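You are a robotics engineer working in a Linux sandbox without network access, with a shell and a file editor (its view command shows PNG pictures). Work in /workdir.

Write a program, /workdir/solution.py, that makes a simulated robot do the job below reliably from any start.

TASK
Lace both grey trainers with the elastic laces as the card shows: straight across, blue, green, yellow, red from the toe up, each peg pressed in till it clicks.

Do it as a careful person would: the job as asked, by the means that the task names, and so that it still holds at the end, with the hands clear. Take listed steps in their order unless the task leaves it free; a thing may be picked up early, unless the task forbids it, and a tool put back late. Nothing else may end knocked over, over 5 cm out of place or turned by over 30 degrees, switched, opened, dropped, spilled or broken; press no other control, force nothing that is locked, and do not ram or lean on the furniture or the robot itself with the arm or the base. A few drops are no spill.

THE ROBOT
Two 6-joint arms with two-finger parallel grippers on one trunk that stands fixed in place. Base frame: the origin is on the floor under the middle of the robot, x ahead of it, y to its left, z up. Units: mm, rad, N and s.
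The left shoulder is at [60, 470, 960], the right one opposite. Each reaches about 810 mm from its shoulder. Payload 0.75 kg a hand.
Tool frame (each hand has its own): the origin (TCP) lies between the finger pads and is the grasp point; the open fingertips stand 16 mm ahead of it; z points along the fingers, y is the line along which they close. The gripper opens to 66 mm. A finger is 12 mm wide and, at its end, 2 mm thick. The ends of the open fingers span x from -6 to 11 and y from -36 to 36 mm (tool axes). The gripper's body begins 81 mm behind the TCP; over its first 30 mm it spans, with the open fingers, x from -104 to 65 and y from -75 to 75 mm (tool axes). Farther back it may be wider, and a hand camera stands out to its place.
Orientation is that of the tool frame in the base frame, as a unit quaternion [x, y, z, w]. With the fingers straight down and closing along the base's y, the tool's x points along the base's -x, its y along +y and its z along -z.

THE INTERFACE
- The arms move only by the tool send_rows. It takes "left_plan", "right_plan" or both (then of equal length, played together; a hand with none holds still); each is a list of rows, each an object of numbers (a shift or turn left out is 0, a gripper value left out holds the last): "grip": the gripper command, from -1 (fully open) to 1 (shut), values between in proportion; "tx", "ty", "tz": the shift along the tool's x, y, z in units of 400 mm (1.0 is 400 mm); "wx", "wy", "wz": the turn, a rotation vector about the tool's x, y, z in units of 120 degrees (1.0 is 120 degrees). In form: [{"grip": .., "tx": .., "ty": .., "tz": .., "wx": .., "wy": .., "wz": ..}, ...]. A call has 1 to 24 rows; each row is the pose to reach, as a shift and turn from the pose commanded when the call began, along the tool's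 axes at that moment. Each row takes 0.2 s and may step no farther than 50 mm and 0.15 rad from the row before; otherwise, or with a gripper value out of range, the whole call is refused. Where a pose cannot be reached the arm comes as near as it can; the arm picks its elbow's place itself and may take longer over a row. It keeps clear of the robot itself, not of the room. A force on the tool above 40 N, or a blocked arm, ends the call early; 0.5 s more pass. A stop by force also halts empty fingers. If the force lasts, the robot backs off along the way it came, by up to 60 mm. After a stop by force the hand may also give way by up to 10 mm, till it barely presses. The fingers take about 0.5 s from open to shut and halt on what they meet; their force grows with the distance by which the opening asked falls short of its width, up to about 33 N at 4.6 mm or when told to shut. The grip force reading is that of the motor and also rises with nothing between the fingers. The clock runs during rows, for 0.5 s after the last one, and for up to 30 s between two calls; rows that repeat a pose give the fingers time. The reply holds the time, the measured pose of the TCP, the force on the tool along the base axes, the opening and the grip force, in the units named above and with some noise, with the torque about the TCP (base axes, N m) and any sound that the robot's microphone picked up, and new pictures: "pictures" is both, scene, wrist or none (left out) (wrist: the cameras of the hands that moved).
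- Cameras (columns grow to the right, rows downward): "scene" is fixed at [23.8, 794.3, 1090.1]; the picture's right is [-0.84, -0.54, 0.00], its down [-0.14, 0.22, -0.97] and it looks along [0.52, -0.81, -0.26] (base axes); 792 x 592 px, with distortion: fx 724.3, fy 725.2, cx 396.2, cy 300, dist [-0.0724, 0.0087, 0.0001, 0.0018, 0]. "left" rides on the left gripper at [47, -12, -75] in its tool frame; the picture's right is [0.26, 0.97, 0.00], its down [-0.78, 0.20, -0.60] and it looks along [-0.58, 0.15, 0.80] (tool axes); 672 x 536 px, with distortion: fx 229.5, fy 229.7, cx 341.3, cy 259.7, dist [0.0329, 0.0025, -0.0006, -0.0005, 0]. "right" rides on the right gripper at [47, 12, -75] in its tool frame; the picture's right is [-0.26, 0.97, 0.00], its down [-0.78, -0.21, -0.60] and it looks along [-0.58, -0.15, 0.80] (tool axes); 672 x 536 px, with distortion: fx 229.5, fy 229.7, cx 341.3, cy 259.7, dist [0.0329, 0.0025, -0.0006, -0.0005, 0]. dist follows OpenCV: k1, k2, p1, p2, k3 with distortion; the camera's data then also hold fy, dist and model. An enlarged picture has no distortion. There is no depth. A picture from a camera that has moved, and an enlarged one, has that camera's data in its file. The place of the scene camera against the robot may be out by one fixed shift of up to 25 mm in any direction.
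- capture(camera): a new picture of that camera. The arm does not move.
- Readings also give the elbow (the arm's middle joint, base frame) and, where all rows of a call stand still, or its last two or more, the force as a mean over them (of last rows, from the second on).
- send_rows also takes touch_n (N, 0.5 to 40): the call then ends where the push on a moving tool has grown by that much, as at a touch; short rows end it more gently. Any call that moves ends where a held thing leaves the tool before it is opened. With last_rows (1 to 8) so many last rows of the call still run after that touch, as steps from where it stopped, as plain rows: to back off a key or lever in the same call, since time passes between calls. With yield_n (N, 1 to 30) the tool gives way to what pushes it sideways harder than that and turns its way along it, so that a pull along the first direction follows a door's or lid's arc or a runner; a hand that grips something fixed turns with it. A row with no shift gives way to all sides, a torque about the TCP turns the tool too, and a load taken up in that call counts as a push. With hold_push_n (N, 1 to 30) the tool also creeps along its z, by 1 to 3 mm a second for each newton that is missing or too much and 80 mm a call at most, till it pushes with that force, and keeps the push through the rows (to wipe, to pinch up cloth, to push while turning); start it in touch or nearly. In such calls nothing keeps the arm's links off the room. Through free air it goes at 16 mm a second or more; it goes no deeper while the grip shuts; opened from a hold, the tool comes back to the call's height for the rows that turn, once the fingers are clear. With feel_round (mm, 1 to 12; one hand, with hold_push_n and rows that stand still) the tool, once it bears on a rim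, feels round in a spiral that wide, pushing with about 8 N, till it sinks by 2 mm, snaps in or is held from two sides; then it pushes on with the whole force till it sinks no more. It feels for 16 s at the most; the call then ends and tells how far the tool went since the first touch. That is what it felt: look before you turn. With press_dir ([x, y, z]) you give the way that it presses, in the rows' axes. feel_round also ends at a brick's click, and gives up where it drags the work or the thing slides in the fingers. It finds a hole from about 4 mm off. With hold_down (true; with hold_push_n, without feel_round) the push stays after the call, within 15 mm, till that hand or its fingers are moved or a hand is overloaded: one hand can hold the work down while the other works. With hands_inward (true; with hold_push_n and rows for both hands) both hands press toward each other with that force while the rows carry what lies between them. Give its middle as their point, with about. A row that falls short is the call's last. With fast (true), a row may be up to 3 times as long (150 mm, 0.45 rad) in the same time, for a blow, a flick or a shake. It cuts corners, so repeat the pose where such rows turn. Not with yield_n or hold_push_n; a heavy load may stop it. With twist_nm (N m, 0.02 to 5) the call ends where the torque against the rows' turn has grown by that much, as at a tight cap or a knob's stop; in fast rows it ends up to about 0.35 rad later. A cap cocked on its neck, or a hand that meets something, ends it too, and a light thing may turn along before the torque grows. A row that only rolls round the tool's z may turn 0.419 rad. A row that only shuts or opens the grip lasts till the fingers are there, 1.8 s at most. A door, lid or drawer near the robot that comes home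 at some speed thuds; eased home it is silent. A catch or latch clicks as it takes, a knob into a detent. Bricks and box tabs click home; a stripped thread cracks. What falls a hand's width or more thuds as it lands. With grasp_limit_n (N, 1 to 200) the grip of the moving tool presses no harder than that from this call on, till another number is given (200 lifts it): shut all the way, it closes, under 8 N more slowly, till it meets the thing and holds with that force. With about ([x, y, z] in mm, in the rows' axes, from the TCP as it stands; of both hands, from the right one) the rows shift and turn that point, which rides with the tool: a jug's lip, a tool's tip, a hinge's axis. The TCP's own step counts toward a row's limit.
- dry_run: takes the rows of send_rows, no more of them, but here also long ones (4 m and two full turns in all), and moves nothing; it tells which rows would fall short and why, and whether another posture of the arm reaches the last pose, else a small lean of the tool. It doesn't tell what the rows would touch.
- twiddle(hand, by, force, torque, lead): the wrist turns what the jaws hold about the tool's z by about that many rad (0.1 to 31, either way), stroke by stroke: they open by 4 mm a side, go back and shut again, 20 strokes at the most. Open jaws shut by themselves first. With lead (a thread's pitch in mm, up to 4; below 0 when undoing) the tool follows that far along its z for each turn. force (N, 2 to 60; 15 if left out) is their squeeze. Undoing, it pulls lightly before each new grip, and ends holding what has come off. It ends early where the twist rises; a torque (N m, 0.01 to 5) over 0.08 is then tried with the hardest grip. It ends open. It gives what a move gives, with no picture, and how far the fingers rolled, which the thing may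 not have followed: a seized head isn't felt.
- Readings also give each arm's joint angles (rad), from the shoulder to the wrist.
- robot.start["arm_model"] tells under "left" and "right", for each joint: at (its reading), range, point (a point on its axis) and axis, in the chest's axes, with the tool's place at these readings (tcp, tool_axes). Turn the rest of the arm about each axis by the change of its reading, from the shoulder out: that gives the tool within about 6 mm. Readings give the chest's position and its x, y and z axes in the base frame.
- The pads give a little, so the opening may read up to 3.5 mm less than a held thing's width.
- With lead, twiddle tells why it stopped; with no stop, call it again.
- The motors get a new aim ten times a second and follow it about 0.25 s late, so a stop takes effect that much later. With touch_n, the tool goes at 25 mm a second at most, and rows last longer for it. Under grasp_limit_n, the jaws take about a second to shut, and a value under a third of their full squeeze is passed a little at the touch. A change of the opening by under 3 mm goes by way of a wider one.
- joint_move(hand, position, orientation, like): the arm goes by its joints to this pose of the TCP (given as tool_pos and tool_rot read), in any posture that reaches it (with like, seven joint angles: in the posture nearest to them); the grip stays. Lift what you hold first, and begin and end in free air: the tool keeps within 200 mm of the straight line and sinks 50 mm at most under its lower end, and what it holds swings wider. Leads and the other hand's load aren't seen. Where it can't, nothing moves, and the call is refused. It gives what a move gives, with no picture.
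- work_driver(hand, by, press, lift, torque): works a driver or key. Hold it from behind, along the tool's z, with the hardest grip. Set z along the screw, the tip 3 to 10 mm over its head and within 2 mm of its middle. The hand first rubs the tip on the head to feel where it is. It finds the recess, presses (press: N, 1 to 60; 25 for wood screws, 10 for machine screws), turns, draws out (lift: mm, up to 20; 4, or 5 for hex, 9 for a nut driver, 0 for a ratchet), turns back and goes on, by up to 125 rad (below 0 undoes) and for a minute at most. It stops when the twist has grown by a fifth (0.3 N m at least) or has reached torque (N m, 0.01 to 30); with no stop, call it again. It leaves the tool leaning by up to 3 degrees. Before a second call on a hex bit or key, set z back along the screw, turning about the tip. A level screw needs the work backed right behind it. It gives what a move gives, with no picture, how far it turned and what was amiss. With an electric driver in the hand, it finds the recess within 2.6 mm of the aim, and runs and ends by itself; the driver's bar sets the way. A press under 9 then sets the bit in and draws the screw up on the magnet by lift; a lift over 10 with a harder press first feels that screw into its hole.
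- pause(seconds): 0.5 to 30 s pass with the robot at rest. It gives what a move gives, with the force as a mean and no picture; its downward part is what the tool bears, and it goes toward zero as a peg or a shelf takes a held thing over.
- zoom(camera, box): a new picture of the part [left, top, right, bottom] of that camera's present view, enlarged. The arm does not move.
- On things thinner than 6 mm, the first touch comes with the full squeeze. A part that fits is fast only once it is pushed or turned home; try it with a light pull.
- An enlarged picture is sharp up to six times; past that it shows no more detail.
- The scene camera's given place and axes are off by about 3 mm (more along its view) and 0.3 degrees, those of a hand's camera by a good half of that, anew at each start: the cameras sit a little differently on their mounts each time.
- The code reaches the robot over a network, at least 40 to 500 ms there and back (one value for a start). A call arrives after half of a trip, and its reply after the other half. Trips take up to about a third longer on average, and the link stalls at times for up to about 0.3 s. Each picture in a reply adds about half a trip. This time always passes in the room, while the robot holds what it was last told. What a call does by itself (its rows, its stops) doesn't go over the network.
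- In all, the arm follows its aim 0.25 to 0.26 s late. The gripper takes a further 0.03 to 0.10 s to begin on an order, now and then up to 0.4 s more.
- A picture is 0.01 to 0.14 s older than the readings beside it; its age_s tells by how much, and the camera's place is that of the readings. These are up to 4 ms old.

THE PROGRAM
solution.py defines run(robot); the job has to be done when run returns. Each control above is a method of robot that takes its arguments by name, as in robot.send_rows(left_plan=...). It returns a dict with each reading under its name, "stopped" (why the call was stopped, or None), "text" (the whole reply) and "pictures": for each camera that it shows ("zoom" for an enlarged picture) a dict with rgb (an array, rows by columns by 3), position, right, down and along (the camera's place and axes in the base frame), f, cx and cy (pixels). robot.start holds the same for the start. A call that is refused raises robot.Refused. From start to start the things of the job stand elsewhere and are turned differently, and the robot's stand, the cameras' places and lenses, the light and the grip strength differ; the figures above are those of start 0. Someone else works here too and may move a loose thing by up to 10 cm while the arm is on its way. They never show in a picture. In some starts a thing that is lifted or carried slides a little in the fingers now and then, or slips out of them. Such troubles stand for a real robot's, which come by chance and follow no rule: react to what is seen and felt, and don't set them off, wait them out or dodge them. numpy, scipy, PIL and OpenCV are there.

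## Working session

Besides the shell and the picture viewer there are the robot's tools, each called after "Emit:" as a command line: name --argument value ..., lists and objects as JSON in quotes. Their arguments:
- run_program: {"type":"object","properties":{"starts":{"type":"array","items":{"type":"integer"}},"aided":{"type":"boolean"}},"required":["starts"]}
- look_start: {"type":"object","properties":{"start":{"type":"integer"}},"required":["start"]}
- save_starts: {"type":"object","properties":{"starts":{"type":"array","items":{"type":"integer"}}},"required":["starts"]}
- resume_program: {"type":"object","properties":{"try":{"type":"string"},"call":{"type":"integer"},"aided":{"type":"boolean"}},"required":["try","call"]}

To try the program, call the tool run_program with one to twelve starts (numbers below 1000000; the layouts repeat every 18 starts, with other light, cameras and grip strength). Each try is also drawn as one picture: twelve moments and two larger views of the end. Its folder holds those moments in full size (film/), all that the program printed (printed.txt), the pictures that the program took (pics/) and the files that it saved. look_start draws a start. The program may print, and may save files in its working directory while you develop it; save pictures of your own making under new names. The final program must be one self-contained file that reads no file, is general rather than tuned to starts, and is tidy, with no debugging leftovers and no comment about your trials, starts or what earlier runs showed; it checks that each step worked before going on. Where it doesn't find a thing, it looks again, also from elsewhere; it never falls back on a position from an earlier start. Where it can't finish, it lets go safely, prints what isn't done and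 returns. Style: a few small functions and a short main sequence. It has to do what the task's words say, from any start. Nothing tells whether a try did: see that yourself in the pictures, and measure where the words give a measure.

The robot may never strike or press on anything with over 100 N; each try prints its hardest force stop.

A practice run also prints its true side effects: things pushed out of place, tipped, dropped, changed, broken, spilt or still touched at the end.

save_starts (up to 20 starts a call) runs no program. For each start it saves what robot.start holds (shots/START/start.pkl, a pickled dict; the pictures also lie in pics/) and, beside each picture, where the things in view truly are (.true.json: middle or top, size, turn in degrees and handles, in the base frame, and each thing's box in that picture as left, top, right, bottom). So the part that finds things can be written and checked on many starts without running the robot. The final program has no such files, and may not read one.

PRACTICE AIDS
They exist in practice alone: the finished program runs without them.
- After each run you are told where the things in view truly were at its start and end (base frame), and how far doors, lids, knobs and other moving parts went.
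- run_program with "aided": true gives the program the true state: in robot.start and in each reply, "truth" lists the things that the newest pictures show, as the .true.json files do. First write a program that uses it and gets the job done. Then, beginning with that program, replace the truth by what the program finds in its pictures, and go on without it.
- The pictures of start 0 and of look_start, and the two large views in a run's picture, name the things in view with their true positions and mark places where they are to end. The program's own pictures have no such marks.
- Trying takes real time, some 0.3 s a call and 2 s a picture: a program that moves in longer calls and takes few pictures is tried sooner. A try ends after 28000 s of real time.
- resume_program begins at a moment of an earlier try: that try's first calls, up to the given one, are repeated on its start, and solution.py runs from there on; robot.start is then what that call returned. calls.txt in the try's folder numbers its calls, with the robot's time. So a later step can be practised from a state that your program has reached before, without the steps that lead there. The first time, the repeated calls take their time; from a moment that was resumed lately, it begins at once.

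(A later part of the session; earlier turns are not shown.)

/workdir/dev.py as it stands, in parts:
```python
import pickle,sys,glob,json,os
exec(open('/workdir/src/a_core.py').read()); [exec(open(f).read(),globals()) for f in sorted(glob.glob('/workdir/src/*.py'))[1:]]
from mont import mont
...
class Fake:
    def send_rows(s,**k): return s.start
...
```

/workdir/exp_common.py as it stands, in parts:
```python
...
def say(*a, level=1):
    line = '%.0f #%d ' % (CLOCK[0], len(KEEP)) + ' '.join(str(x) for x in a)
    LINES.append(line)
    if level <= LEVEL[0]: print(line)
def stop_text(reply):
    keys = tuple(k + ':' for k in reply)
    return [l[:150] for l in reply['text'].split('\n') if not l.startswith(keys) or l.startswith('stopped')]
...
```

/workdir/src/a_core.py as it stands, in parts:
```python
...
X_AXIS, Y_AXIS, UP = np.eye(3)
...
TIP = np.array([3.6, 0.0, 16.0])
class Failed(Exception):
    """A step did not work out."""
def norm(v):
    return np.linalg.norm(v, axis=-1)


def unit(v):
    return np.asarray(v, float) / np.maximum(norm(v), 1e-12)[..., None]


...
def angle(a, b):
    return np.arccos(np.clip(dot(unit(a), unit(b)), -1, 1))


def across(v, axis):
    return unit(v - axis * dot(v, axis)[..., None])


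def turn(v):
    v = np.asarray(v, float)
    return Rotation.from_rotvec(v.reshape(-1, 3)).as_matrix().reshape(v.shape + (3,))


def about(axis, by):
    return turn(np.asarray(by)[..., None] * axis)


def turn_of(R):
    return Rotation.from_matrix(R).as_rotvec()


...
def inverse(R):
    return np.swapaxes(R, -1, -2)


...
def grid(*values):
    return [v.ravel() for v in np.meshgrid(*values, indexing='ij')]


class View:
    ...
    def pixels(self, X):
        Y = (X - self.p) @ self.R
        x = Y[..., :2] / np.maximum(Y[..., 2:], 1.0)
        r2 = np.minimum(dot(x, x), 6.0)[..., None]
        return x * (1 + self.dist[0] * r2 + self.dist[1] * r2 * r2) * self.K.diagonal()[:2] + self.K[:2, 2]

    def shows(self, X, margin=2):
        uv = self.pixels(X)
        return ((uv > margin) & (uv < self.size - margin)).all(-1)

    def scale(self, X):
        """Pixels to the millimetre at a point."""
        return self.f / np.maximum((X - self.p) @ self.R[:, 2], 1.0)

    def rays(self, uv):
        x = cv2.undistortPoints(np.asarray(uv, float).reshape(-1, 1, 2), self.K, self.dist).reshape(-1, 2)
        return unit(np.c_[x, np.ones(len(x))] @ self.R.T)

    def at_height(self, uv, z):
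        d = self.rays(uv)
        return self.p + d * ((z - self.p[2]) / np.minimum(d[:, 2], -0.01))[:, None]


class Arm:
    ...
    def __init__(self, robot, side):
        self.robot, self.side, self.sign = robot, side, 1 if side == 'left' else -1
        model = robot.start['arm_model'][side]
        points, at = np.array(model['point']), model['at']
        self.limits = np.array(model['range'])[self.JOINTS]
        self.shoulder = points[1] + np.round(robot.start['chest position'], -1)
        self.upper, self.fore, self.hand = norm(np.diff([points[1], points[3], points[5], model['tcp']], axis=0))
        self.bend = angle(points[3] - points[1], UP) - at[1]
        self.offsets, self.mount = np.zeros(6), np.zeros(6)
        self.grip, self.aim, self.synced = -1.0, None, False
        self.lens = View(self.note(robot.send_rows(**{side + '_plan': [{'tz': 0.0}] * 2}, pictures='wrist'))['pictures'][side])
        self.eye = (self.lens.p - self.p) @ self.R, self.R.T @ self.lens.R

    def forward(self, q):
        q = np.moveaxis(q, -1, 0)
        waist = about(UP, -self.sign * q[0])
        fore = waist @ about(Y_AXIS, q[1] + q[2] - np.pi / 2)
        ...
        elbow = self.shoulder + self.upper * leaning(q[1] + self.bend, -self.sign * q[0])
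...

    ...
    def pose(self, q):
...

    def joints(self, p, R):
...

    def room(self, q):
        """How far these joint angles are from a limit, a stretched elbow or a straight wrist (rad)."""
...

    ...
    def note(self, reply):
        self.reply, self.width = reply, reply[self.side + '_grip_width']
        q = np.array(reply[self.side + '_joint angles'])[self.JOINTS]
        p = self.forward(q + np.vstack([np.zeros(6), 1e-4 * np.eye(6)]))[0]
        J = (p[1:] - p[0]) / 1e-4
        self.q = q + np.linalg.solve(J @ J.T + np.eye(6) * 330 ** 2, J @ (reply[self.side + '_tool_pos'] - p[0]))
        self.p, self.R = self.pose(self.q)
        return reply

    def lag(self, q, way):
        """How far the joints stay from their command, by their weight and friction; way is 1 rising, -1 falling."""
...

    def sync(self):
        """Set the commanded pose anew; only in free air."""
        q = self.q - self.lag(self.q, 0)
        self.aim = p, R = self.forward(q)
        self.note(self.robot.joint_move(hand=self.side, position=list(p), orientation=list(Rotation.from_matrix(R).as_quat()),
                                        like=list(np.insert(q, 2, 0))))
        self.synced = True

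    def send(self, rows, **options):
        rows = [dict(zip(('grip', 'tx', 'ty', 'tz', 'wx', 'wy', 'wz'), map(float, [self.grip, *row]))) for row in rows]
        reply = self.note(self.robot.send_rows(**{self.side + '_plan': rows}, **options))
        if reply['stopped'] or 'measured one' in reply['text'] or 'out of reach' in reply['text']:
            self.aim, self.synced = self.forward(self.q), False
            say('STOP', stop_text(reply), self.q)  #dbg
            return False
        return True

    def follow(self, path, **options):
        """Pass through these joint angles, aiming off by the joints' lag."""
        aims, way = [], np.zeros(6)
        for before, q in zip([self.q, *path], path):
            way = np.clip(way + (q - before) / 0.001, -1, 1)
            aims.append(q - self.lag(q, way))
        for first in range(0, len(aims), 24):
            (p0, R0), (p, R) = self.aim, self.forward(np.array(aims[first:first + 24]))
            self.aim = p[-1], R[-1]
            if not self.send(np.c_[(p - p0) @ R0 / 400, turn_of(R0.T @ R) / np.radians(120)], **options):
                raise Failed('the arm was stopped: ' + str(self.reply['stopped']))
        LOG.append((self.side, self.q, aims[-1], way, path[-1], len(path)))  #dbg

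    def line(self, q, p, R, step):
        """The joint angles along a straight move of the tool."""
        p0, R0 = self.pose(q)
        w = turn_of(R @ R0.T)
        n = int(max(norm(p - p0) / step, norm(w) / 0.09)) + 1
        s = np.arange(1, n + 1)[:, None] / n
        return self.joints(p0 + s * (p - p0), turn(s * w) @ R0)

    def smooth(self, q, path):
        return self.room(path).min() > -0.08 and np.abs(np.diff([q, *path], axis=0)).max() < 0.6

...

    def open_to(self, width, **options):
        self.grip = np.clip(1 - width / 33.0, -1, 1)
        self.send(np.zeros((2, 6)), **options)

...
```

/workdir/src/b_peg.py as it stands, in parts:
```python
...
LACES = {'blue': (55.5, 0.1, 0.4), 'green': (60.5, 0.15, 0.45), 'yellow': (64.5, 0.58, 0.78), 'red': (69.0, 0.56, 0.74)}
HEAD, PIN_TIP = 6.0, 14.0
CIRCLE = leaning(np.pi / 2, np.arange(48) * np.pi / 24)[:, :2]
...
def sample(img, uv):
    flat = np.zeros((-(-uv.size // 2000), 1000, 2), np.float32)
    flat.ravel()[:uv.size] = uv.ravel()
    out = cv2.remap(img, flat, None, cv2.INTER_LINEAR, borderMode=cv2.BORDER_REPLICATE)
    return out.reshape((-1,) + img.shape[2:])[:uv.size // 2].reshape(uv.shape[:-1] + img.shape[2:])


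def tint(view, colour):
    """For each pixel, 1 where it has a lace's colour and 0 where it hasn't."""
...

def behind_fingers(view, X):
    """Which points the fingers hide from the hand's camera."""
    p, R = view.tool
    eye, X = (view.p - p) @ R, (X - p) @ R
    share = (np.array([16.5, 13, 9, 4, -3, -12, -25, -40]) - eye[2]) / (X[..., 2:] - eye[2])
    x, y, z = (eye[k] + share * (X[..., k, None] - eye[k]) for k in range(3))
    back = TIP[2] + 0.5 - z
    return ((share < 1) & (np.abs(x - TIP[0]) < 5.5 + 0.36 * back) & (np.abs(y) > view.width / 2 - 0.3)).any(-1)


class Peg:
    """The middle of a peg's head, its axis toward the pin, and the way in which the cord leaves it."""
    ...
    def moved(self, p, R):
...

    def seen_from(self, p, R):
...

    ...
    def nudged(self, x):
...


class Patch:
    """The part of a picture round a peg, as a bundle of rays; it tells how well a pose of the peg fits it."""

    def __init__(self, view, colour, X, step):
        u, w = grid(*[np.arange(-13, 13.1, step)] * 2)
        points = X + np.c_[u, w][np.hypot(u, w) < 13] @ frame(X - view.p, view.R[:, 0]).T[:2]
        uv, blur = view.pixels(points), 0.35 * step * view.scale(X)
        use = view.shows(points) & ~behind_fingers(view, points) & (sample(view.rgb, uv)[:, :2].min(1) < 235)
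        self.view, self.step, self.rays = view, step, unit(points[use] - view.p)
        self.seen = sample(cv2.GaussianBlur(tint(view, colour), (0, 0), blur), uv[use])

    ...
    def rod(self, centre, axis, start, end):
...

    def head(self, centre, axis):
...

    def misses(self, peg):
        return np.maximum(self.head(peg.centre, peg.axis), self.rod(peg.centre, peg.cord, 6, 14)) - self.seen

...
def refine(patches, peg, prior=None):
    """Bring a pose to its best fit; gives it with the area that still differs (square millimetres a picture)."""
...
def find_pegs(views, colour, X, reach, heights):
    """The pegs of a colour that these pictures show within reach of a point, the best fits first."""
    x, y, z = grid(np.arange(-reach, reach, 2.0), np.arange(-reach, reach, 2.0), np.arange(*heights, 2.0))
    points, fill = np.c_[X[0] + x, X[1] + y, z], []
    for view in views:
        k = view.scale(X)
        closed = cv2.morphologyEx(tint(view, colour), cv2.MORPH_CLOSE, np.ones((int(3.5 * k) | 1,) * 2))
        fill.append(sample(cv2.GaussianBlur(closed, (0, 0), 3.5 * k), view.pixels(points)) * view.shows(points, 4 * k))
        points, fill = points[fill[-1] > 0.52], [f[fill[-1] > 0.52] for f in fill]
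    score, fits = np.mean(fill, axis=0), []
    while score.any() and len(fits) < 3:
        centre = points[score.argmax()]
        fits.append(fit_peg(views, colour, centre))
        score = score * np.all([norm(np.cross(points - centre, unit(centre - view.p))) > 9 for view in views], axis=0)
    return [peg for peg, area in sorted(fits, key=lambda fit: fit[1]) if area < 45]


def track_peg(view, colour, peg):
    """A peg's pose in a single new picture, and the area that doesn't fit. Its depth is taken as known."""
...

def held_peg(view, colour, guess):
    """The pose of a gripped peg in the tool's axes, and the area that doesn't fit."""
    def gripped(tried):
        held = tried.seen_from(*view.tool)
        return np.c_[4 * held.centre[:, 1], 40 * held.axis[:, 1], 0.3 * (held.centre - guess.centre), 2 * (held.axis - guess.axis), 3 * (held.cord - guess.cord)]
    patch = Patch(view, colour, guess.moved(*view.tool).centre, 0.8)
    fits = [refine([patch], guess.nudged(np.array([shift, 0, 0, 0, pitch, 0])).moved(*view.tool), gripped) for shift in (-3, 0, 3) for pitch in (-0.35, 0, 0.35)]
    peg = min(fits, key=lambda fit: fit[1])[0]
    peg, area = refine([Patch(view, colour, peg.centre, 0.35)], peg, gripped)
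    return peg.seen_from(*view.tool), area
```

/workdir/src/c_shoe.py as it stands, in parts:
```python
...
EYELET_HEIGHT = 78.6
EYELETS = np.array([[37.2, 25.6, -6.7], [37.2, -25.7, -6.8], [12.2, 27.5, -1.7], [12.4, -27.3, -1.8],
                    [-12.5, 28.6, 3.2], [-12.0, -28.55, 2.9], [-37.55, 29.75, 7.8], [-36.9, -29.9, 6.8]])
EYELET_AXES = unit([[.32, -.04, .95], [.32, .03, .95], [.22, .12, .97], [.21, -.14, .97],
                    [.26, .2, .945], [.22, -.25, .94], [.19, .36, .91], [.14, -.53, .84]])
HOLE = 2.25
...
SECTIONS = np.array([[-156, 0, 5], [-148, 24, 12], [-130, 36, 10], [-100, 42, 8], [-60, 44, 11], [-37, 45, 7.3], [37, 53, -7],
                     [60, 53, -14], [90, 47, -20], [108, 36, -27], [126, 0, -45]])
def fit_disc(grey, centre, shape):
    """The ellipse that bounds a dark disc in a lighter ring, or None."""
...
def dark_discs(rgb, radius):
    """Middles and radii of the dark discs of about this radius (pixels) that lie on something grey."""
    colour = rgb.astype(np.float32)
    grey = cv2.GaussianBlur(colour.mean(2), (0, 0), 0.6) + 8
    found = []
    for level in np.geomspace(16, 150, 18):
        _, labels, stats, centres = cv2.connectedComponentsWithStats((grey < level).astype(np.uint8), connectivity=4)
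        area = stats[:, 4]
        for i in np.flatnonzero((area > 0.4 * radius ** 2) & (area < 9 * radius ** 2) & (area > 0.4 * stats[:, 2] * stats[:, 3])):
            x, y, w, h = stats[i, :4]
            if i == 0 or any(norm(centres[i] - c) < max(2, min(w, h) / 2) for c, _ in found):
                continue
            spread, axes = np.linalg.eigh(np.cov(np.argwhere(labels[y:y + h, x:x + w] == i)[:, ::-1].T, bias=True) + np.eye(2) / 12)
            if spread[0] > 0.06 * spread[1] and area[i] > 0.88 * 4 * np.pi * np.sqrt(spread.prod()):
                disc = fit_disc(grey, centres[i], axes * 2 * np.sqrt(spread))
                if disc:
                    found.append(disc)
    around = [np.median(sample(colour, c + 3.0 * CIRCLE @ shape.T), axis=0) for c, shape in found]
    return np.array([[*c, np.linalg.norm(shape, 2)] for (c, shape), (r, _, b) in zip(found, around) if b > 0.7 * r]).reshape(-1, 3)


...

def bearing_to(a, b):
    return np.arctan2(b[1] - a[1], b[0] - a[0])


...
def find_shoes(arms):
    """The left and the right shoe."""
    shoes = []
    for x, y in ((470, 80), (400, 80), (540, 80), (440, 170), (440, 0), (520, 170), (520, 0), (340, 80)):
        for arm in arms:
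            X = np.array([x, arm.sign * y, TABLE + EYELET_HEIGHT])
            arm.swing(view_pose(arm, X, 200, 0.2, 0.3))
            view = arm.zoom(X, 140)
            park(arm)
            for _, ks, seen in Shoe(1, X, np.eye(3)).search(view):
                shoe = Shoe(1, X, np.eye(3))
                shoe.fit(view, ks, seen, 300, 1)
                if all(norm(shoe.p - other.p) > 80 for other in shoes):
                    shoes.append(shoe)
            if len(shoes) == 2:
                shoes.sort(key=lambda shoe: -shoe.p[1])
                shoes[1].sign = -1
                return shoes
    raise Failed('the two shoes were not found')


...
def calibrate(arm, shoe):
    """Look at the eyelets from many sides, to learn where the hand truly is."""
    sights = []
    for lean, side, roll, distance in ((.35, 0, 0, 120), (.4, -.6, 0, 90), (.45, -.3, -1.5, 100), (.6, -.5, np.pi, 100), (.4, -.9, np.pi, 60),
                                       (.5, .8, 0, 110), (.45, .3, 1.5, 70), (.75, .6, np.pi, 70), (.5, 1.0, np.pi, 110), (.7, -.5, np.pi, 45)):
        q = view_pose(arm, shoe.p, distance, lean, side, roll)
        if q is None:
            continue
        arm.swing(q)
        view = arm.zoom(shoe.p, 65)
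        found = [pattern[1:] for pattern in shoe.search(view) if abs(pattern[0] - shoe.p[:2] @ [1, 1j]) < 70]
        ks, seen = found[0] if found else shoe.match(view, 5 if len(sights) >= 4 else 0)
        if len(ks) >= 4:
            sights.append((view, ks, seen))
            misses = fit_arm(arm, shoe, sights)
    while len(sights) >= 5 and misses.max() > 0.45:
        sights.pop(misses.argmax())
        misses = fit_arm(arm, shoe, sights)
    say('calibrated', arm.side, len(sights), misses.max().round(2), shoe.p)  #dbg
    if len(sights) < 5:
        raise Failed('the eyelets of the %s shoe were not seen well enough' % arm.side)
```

View /workdir/v/a.png

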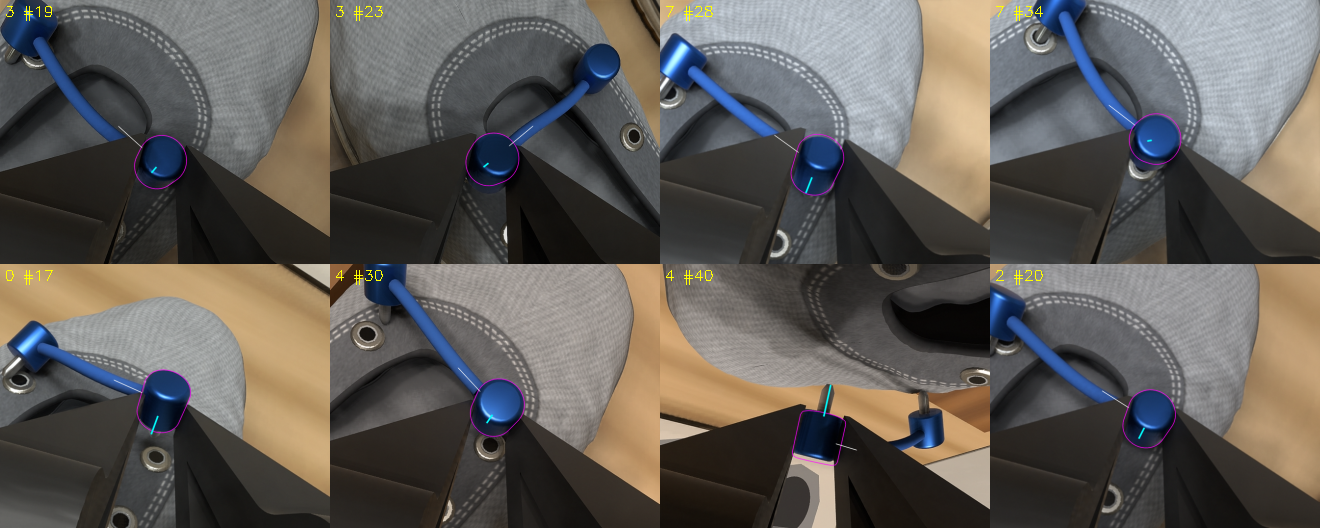

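```bash
cd /workdir && rm -rf src_old && cp -r src src_old && python - <<'E'
import re
def sub(f, a, b):
    s = open(f).read(); assert s.count(a) == 1, (f, a, s.count(a)); open(f, 'w').write(s.replace(a, b))
def between(f, a, b, new):
    s = open(f).read(); i = s.index(a); j = s.index(b, i) if b else len(s); open(f, 'w').write(s[:i] + new + s[j:])
A = 'src/a_core.py'
sub(A, "self.offsets, self.mount = np.zeros(6), np.zeros(6)\n        self.grip, self.aim, self.synced = -1.0, None, False", "self.offsets, self.mount, self.bias = np.zeros((3, 6))\n        self.grip, self.aim, self.synced, self.clicks = -1.0, None, False, 0")
sub(A, "        self.reply, self.width = reply, reply[self.side + '_grip_width']\n", "        self.reply, self.width = reply, reply[self.side + '_grip_width']\n        self.clicks += 'snap' in str(reply.get('heard'))\n")
between(A, "    def sync(self):", "    def open_to", '''    def sync(self):
        """Set the commanded pose anew; only in free air."""
        q = self.q - self.lag(self.q, 0)
        p, R = self.forward(q)
        try:
            self.note(self.robot.joint_move(hand=self.side, position=list(p), orientation=list(Rotation.from_matrix(R).as_quat()), like=list(np.insert(q, 2, 0))))
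            self.aim, self.synced = (p, R), True
        except self.robot.Refused:
            say('SYNC REFUSED', self.q)  #dbg
            self.aim = self.aim or (p, R)

    def send(self, rows, **options):
        """Send rows; gives whether they ran to their end."""
        rows = [dict(zip(('grip', 'tx', 'ty', 'tz', 'wx', 'wy', 'wz'), map(float, [self.grip, *row]))) for row in rows]
        try:
            reply = self.note(self.robot.send_rows(**{self.side + '_plan': rows}, **options))
            if not (reply['stopped'] or 'measured one' in reply['text'] or 'out of reach' in reply['text']):
                return True
            say('STOP', stop_text(reply), self.q)  #dbg
        except self.robot.Refused as refusal:
            say('REFUSED', refusal)  #dbg
            self.note(self.robot.pause(seconds=0.5))
        self.aim, self.synced = self.forward(self.q), False
        return False

    def follow(self, path, **options):
        """Pass through these joint angles, aiming off by the joints' lag."""
        aims, way = [], np.zeros(6)
        for before, q in zip([self.q, *path], path):
            way = np.clip(way + (q - before) / 0.001, -1, 1)
            aims.append(q - self.lag(q, way) - self.bias)
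        for first in range(0, len(aims), 24):
            (p0, R0), (p, R) = self.aim, self.forward(np.array(aims[first:first + 24]))
            self.aim = p[-1], R[-1]
            if not self.send(np.c_[(p - p0) @ R0 / 400, turn_of(R0.T @ R) / np.radians(120)], **options):
                raise Failed('the arm was stopped')

    def line(self, start, goal, step):
        """The joint angles along a straight move of the fingertips."""
        (p0, R0), (p, R) = start, goal
        w, shift = turn_of(R @ R0.T), p + R @ TIP - p0 - R0 @ TIP
        n = int(max(norm(shift) / step, norm(w) / 0.07)) + 1
        s = np.arange(n + 1)[:, None] / n
        axes = turn(s * w) @ R0
        return self.joints(p0 + R0 @ TIP + s * shift - axes @ TIP, axes)

    def smooth(self, path):
        return self.room(path[1:]).min() > -0.08 and np.abs(np.diff(path, axis=0)).max() < 0.45

    def miss(self, p, R):
        return self.p + self.R @ TIP - p - R @ TIP

    def go(self, p, R, step=25, within=np.inf, loose=np.zeros(3)):
        """Move straight to a pose, and home in till the fingertips are within so much of it, or thrice that along the loose way."""
        path = self.line((self.p, self.R), (p, R), step)
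        if not self.smooth(path):
            raise Failed('a pose is out of reach')
        self.follow(path[1:])
        for count in range(6):
            miss = self.miss(p, R)
            if norm(miss - 2 / 3 * loose * (miss @ loose)) < within * (1 + 0.1 * count):
                break
            self.bias = np.clip(self.bias + 0.6 * (self.q - path[-1]), -0.006, 0.006)
            self.follow(path[-1:])
        self.count = count  #dbg

    def swing(self, q, fast=True):
        """Go by the joints."""
        self.bias = np.zeros(6)
        if not self.synced:
            self.sync()
        p, R = self.pose(np.linspace(self.q, q, 41))
        pace = max(norm(np.diff(p, axis=0)).max() / 30, norm(turn_of(inverse(R[1:]) @ R[:-1])).max() / 0.11, np.abs(q - self.q).max() / 40 / 0.15)
        self.follow([*np.linspace(self.q, q, int(40 * pace / (2.2 if fast else 1)) + 2)[1:], q, q], fast=fast)

''')
B = 'src/b_peg.py'
sub(B, "np.zeros((-(-uv.size // 2000), 1000, 2), np.float32)", "np.zeros((uv.size // 2000 + 1, 1000, 2), np.float32)")
sub(B, "def behind_fingers", '''def disc(radius):
    return cv2.getStructuringElement(cv2.MORPH_ELLIPSE, (int(2 * radius) | 1,) * 2)


def solid(view, colour, scale):
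    """A colour's map with the highlights on the pegs filled in."""
    return cv2.morphologyEx(tint(view, colour), cv2.MORPH_CLOSE, np.ones((int(3.5 * scale) | 1,) * 2))


def cords(view, colour, scale):
    """Where a picture shows a colour too thin to be a peg's head."""
    coloured = solid(view, colour, 0.6 * scale)
    return cv2.dilate(1.0 * (coloured - cv2.dilate(cv2.morphologyEx(coloured, cv2.MORPH_OPEN, disc(2.8 * scale)), disc(0.7 * scale)) > 0.5), disc(1.3 * scale))


def behind_fingers''')
sub(B, "def __init__(self, view, colour, X, step):", "def __init__(self, view, colour, X, step, corded=True):")
sub(B, "        self.view, self.step, self.rays = view, step, unit(points[use] - view.p)\n", "        if not corded:\n            use &= sample(cords(view, colour, view.scale(X)), uv) < 0.5\n        self.view, self.step, self.corded, self.rays = view, step, corded, unit(points[use] - view.p)\n")
sub(B, "self.rod(peg.centre, peg.cord, 6, 14)) - self.seen", "self.corded * self.rod(peg.centre, peg.cord, 6, 14)) - self.seen")
sub(B, """        closed = cv2.morphologyEx(tint(view, colour), cv2.MORPH_CLOSE, np.ones((int(3.5 * k) | 1,) * 2))
        fill.append(sample(cv2.GaussianBlur(closed, (0, 0), 3.5 * k),""", """        fill.append(sample(cv2.GaussianBlur(solid(view, colour, k), (0, 0), 3.5 * k),""")
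between(B, "def held_peg", None, '''def held_peg(view, colour, guess):
    """The pose of a gripped peg in the tool's axes, and the area that doesn't fit."""
    ray = unit(guess.centre - (view.p - view.tool[0]) @ view.tool[1])

    def gripped(tried):
        held = tried.seen_from(*view.tool)
        shift = held.centre - guess.centre
        return np.c_[3 * held.centre[:, 1], 40 * held.axis[:, 1], 0.3 * shift, 0.5 * shift @ ray, 2 * (held.axis - guess.axis), 3 * (held.cord - guess.cord)]
    patch = Patch(view, colour, guess.moved(*view.tool).centre, 0.8, corded=False)
    fits = [refine([patch], guess.nudged(np.array([shift, 0, 0, 0, pitch, 0])).moved(*view.tool), gripped) for shift in (-3, 0, 3) for pitch in (-0.35, 0, 0.35)]
    peg = min(fits, key=lambda fit: fit[1] + norm(gripped(fit[0][None]))[0] ** 2)[0]
    peg, area = refine([Patch(view, colour, peg.centre, 0.35, corded=False)], peg, gripped)
    patch, spins = Patch(view, colour, peg.centre, 0.6), np.linspace(-0.8, 0.8, 17)
    ways = about(peg.axis, spins) @ peg.cord
    stubs = patch.rod(peg.centre, ways, 6, 14) * (1 - patch.head(peg.centre, peg.axis)) @ (2 * patch.seen - 1)
    peg.cord = ways[np.argmax(stubs - 30 * spins ** 2)]
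    return peg.seen_from(*view.tool), area
''')
C = 'src/c_shoe.py'
sub(C, '"""Middles and radii of the dark discs of about this radius (pixels) that lie on something grey."""', '"""The dark discs of about this radius (pixels): their middles and radii, and the ratio of blue to red round them."""')
sub(C, """                disc = fit_disc(grey, centres[i], axes * 2 * np.sqrt(spread))
                if disc:
                    found.append(disc)
""", """                found += filter(None, [fit_disc(grey, centres[i], axes * 2 * np.sqrt(spread))])
""")
between(C, "    return np.array([[*c, np.linalg", "def bearing_to", '''    return np.array([[*c, np.linalg.norm(shape, 2), b / (r + 1)] for (c, shape), (r, _, b) in zip(found, around)]).reshape(-1, 4)


def holes(view, X):
    """The pixels of the holes that a picture shows at about the height of a point, and which of them lie in something grey."""
    if 'holes' not in view.maps:
        discs = dark_discs(view.rgb, HOLE * view.scale(X))
        size = discs[:, 2] / HOLE / view.scale(view.at_height(discs[:, :2], X[2]))
        discs = discs[(size > 0.6) & (size < 1.7)]
        view.maps['holes'] = discs[:, :2], discs[:, 3] > 0.7
    return view.maps['holes']


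def heads(view, colour, X):
    """The pixels of the pegs' heads that a picture shows at about the distance of a point."""
    k = view.scale(X)
    fill = cv2.GaussianBlur(solid(view, colour, k), (0, 0), 3.5 * k)
    return np.argwhere((fill == cv2.dilate(fill, disc(5 * k))) & (fill > 0.52))[:8, ::-1].astype(float)


def flat(X):
    return X[..., :2] @ [1, 1j]


class Shoe:
    def __init__(self, sign, p, R):
        self.sign, self.p, self.R, self.clicked = sign, np.array(p, float), R, np.zeros(8, bool)

    def eyelets(self):
        return self.p + (EYELETS * [1, self.sign, 1]) @ self.R.T

    def axes(self):
        return (EYELET_AXES * [1, self.sign, 1]) @ self.R.T

    def marks(self):
        """The empty eyelets, and the heads of the pegs in the others."""
        return self.eyelets() + HEAD * self.axes() * self.clicked[:, None]

    def seat(self, k):
        """The pose of a peg that is home in an eyelet."""
        eyelets, axis = self.eyelets(), self.axes()[k]
        return Peg(eyelets[k] + HEAD * axis, -axis, across(eyelets[k ^ 1] - eyelets[k], axis))

    def above(self, X, margin=0.0):
        """How far points are above the shoe and its laces, grown sideways by a margin."""
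        along, aside, z = np.moveaxis((X - self.p) @ self.R, -1, 0)
        tongue = (np.abs(aside) + margin < 16) & (np.abs(along + 5) < 50)
        x, y = along - np.clip(along, -margin, margin), np.maximum(np.abs(aside) - margin, 0)
        half, top = (np.interp(x, SECTIONS[:, 0], SECTIONS[:, k]) for k in (1, 2))
        above = z + EYELET_HEIGHT + 8 * tongue - (top + EYELET_HEIGHT) * np.maximum(1 - ((y + 0.01) / (half + 0.001)) ** 6, 0) ** 0.2
        for k in np.flatnonzero(self.clicked):
            x, y, top = (EYELETS[k] + HEAD * EYELET_AXES[k]) * [1, self.sign, 1]
            over_peg = np.hypot(along - x, aside - y) < 7.5 + margin
            over_cord = self.clicked[k ^ 1] & (np.abs(along - x) < 4 + margin) & (np.abs(aside) < abs(y))
            above = np.where(over_peg | over_cord, np.minimum(above, z - top - 5 - 2 * over_peg), above)
        return above

    def match(self, view, within):
        """The numbers and pixels of the marks that show near where they are expected."""
        (seen, grey), marks, found = holes(view, self.p), self.marks(), {}
        for k in np.flatnonzero(view.shows(marks, 4 * view.scale(self.p)) & ~behind_fingers(view, marks)):
            if self.clicked[k]:
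                peg, area = track_peg(view, COLOURS[k // 2], self.seat(k))
                near = view.pixels(peg.centre[None])[:int(area < 30)]
            else:
                near = seen[grey]
            near = near[norm(near - view.pixels(marks[k])) < within * view.scale(marks[k])]
            if len(near) == 1:
                found[k] = near[0]
        return np.array(list(found), int), np.reshape(list(found.values()), (-1, 2))

    def search(self, view):
        """All full patterns of marks in a picture: for each, its middle and its marks' numbers and pixels."""
        (seen, grey), marks = holes(view, self.p), self.marks()
        seen = [heads(view, COLOURS[k // 2], marks[k]) if self.clicked[k] else seen[grey] for k in range(8)]
        P = [np.r_[flat(view.at_height(uv, mark[2])), 1e6] for uv, mark in zip(seen, marks)]
        M, guesses, patterns = flat(marks), [], []
        for k in (0, 2, 4, 6):
            outer, inner = grid(P[k], P[k + 1])
            ratio = (outer - inner) / (M[k] - M[k + 1])
            ok = (np.abs(np.abs(ratio) - 1) < 0.2) & (np.abs(np.angle(ratio)) < 1.2)
            guesses += [[np.abs(points - guess) for points, guess in zip(P, a + r * (M - M[k]))] for a, r in zip(outer[ok], ratio[ok])]
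        for misses in sorted(guesses, key=lambda misses: sum(min(miss.min(), 7) for miss in misses)):
            ks = np.flatnonzero([miss.min() < 7 for miss in misses])
            middle = np.mean([P[k][misses[k].argmin()] - M[k] for k in ks]) + flat(self.p)
            if len(ks) >= (5 if self.clicked[ks].any() else 7) and all(abs(middle - other) > 60 for other, _, _ in patterns):
                patterns.append((middle, ks, np.array([seen[k][misses[k].argmin()] for k in ks])))
        return patterns

    def fit(self, sights, shift, spin):
        """Slide and turn the shoe on the table so that its marks lie where pictures show them; gives how many of them do."""
        model = self.marks() - self.p
        blur = np.concatenate([0.25 + 0.3 * self.clicked[ks] for _, ks, _ in sights])[:, None]

        def misses(x):
            marks = self.p + [*x[:2], 0] + model @ about(UP, x[2]).T
            return np.vstack([(view.pixels(marks[ks]) - seen) / view.scale(self.p) for view, ks, seen in sights])
        x = np.zeros(3)
        for loss in ('soft_l1', 'cauchy'):
            x = least_squares(lambda x: np.r_[(misses(x) / blur).ravel(), x / [shift, shift, spin]], x, x_scale=[1, 1, 0.01], loss=loss, f_scale=2.5).x
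        good = (norm(misses(x)) < 1.5).sum()
        say('  shoe', [list(map(int, ks)) for _, ks, _ in sights], x[:2], np.degrees(x[2]).round(1), norm(misses(x)), level=2)  #dbg
        if good >= 2:
            self.p, self.R = self.p + [*x[:2], 0], about(UP, x[2]) @ self.R
        return good

    def follow(self, views):
        """Keep up with small shifts of the shoe; gives how many marks bear its pose out."""
        return self.fit([(view, *self.match(view, 6)) for view in views], 3, 0.02)


''')
sub(C, "shoe.fit(view, ks, seen, 300, 1)", "shoe.fit([(view, ks, seen)], 300, 1, rough=True)")
sub(C, "def fit(self, sights, shift, spin):", "def fit(self, sights, shift, spin, rough=False):")
sub(C, "if good >= 2:", "if rough or good >= 2:")
sub(C, "for loss in ('soft_l1', 'cauchy'):", "for loss in ('linear',) if rough else ('soft_l1', 'cauchy'):")
sub(C, "shoe.p[:2] @ [1, 1j]) < 70", "flat(shoe.p)) < 70")
sub(B, "HEAD, PIN_TIP = 6.0, 14.0", "COLOURS = list(LACES)\nHEAD, PIN_TIP = 6.0, 14.0")
sub(A, "        x = cv2.undistortPoints(np.asarray(uv, float).reshape(-1, 1, 2), self.K, self.dist).reshape(-1, 2)\n", "        x = (np.reshape(uv, (-1, 2)) - self.K[:2, 2]) / self.K.diagonal()[:2]\n")
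sub(A, '    def rays(self, uv):\n', '    def rays(self, uv):\n        """The rays of pixels in an enlarged picture."""\n')
E
grep -n "rays\|at_height" src/*.py | grep -v "self.rays\|patch.rays" | cut -c1-120
```

```text
src/a_core.py:59:    z, x = np.broadcast_arrays(unit(z), x)
src/a_core.py:65:    return np.stack(np.broadcast_arrays(np.sin(lean) * np.cos(bearing), np.sin(lean) * np.sin(bearing),
src/a_core.py:98:    def rays(self, uv):
src/a_core.py:99:        """The rays of pixels in an enlarged picture."""
src/a_core.py:103:    def at_height(self, uv, z):
src/b_peg.py:84:    """The part of a picture round a peg, as a bundle of rays; it tells how well a pose of the peg fits 
src/c_shoe.py:57:        size = discs[:, 2] / HOLE / view.scale(view.at_height(discs[:, :2], X[2]))
src/c_shoe.py:125:        P = [np.r_[flat(view.at_height(uv, mark[2])), 1e6] for uv, mark in zip(seen, marks)]
src/d_bench.py:27:        return np.stack(np.broadcast_arrays(self.shoe.p[0] + x, self.shoe.p[1] + self.arm.sign * y, TA
src/d_bench.py:74:        rays = unit(eyes - X)
src/d_bench.py:75:        blocked = (self.above(X + np.arange(25, 130, 10)[:, None, None] * rays) < 6).any(0)
src/d_bench.py:76:        cost = 100 * (arm.room(q) < 0.1) + 10 * self.crowding(p, R, 66, 18) + 10 * blocked + 2 * angle
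src/d_bench.py:83:            cost = cost + 25 * np.maximum(0.6 - angle(rays, rays[i]), 0)
src/d_bench.py:102:        """Where the rays of these pixels come to the height of a lace that lies on something."""
src/d_bench.py:103:        X = view.p + np.arange(60, 700, 2.0)[:, None, None] * view.rays(uv)
```

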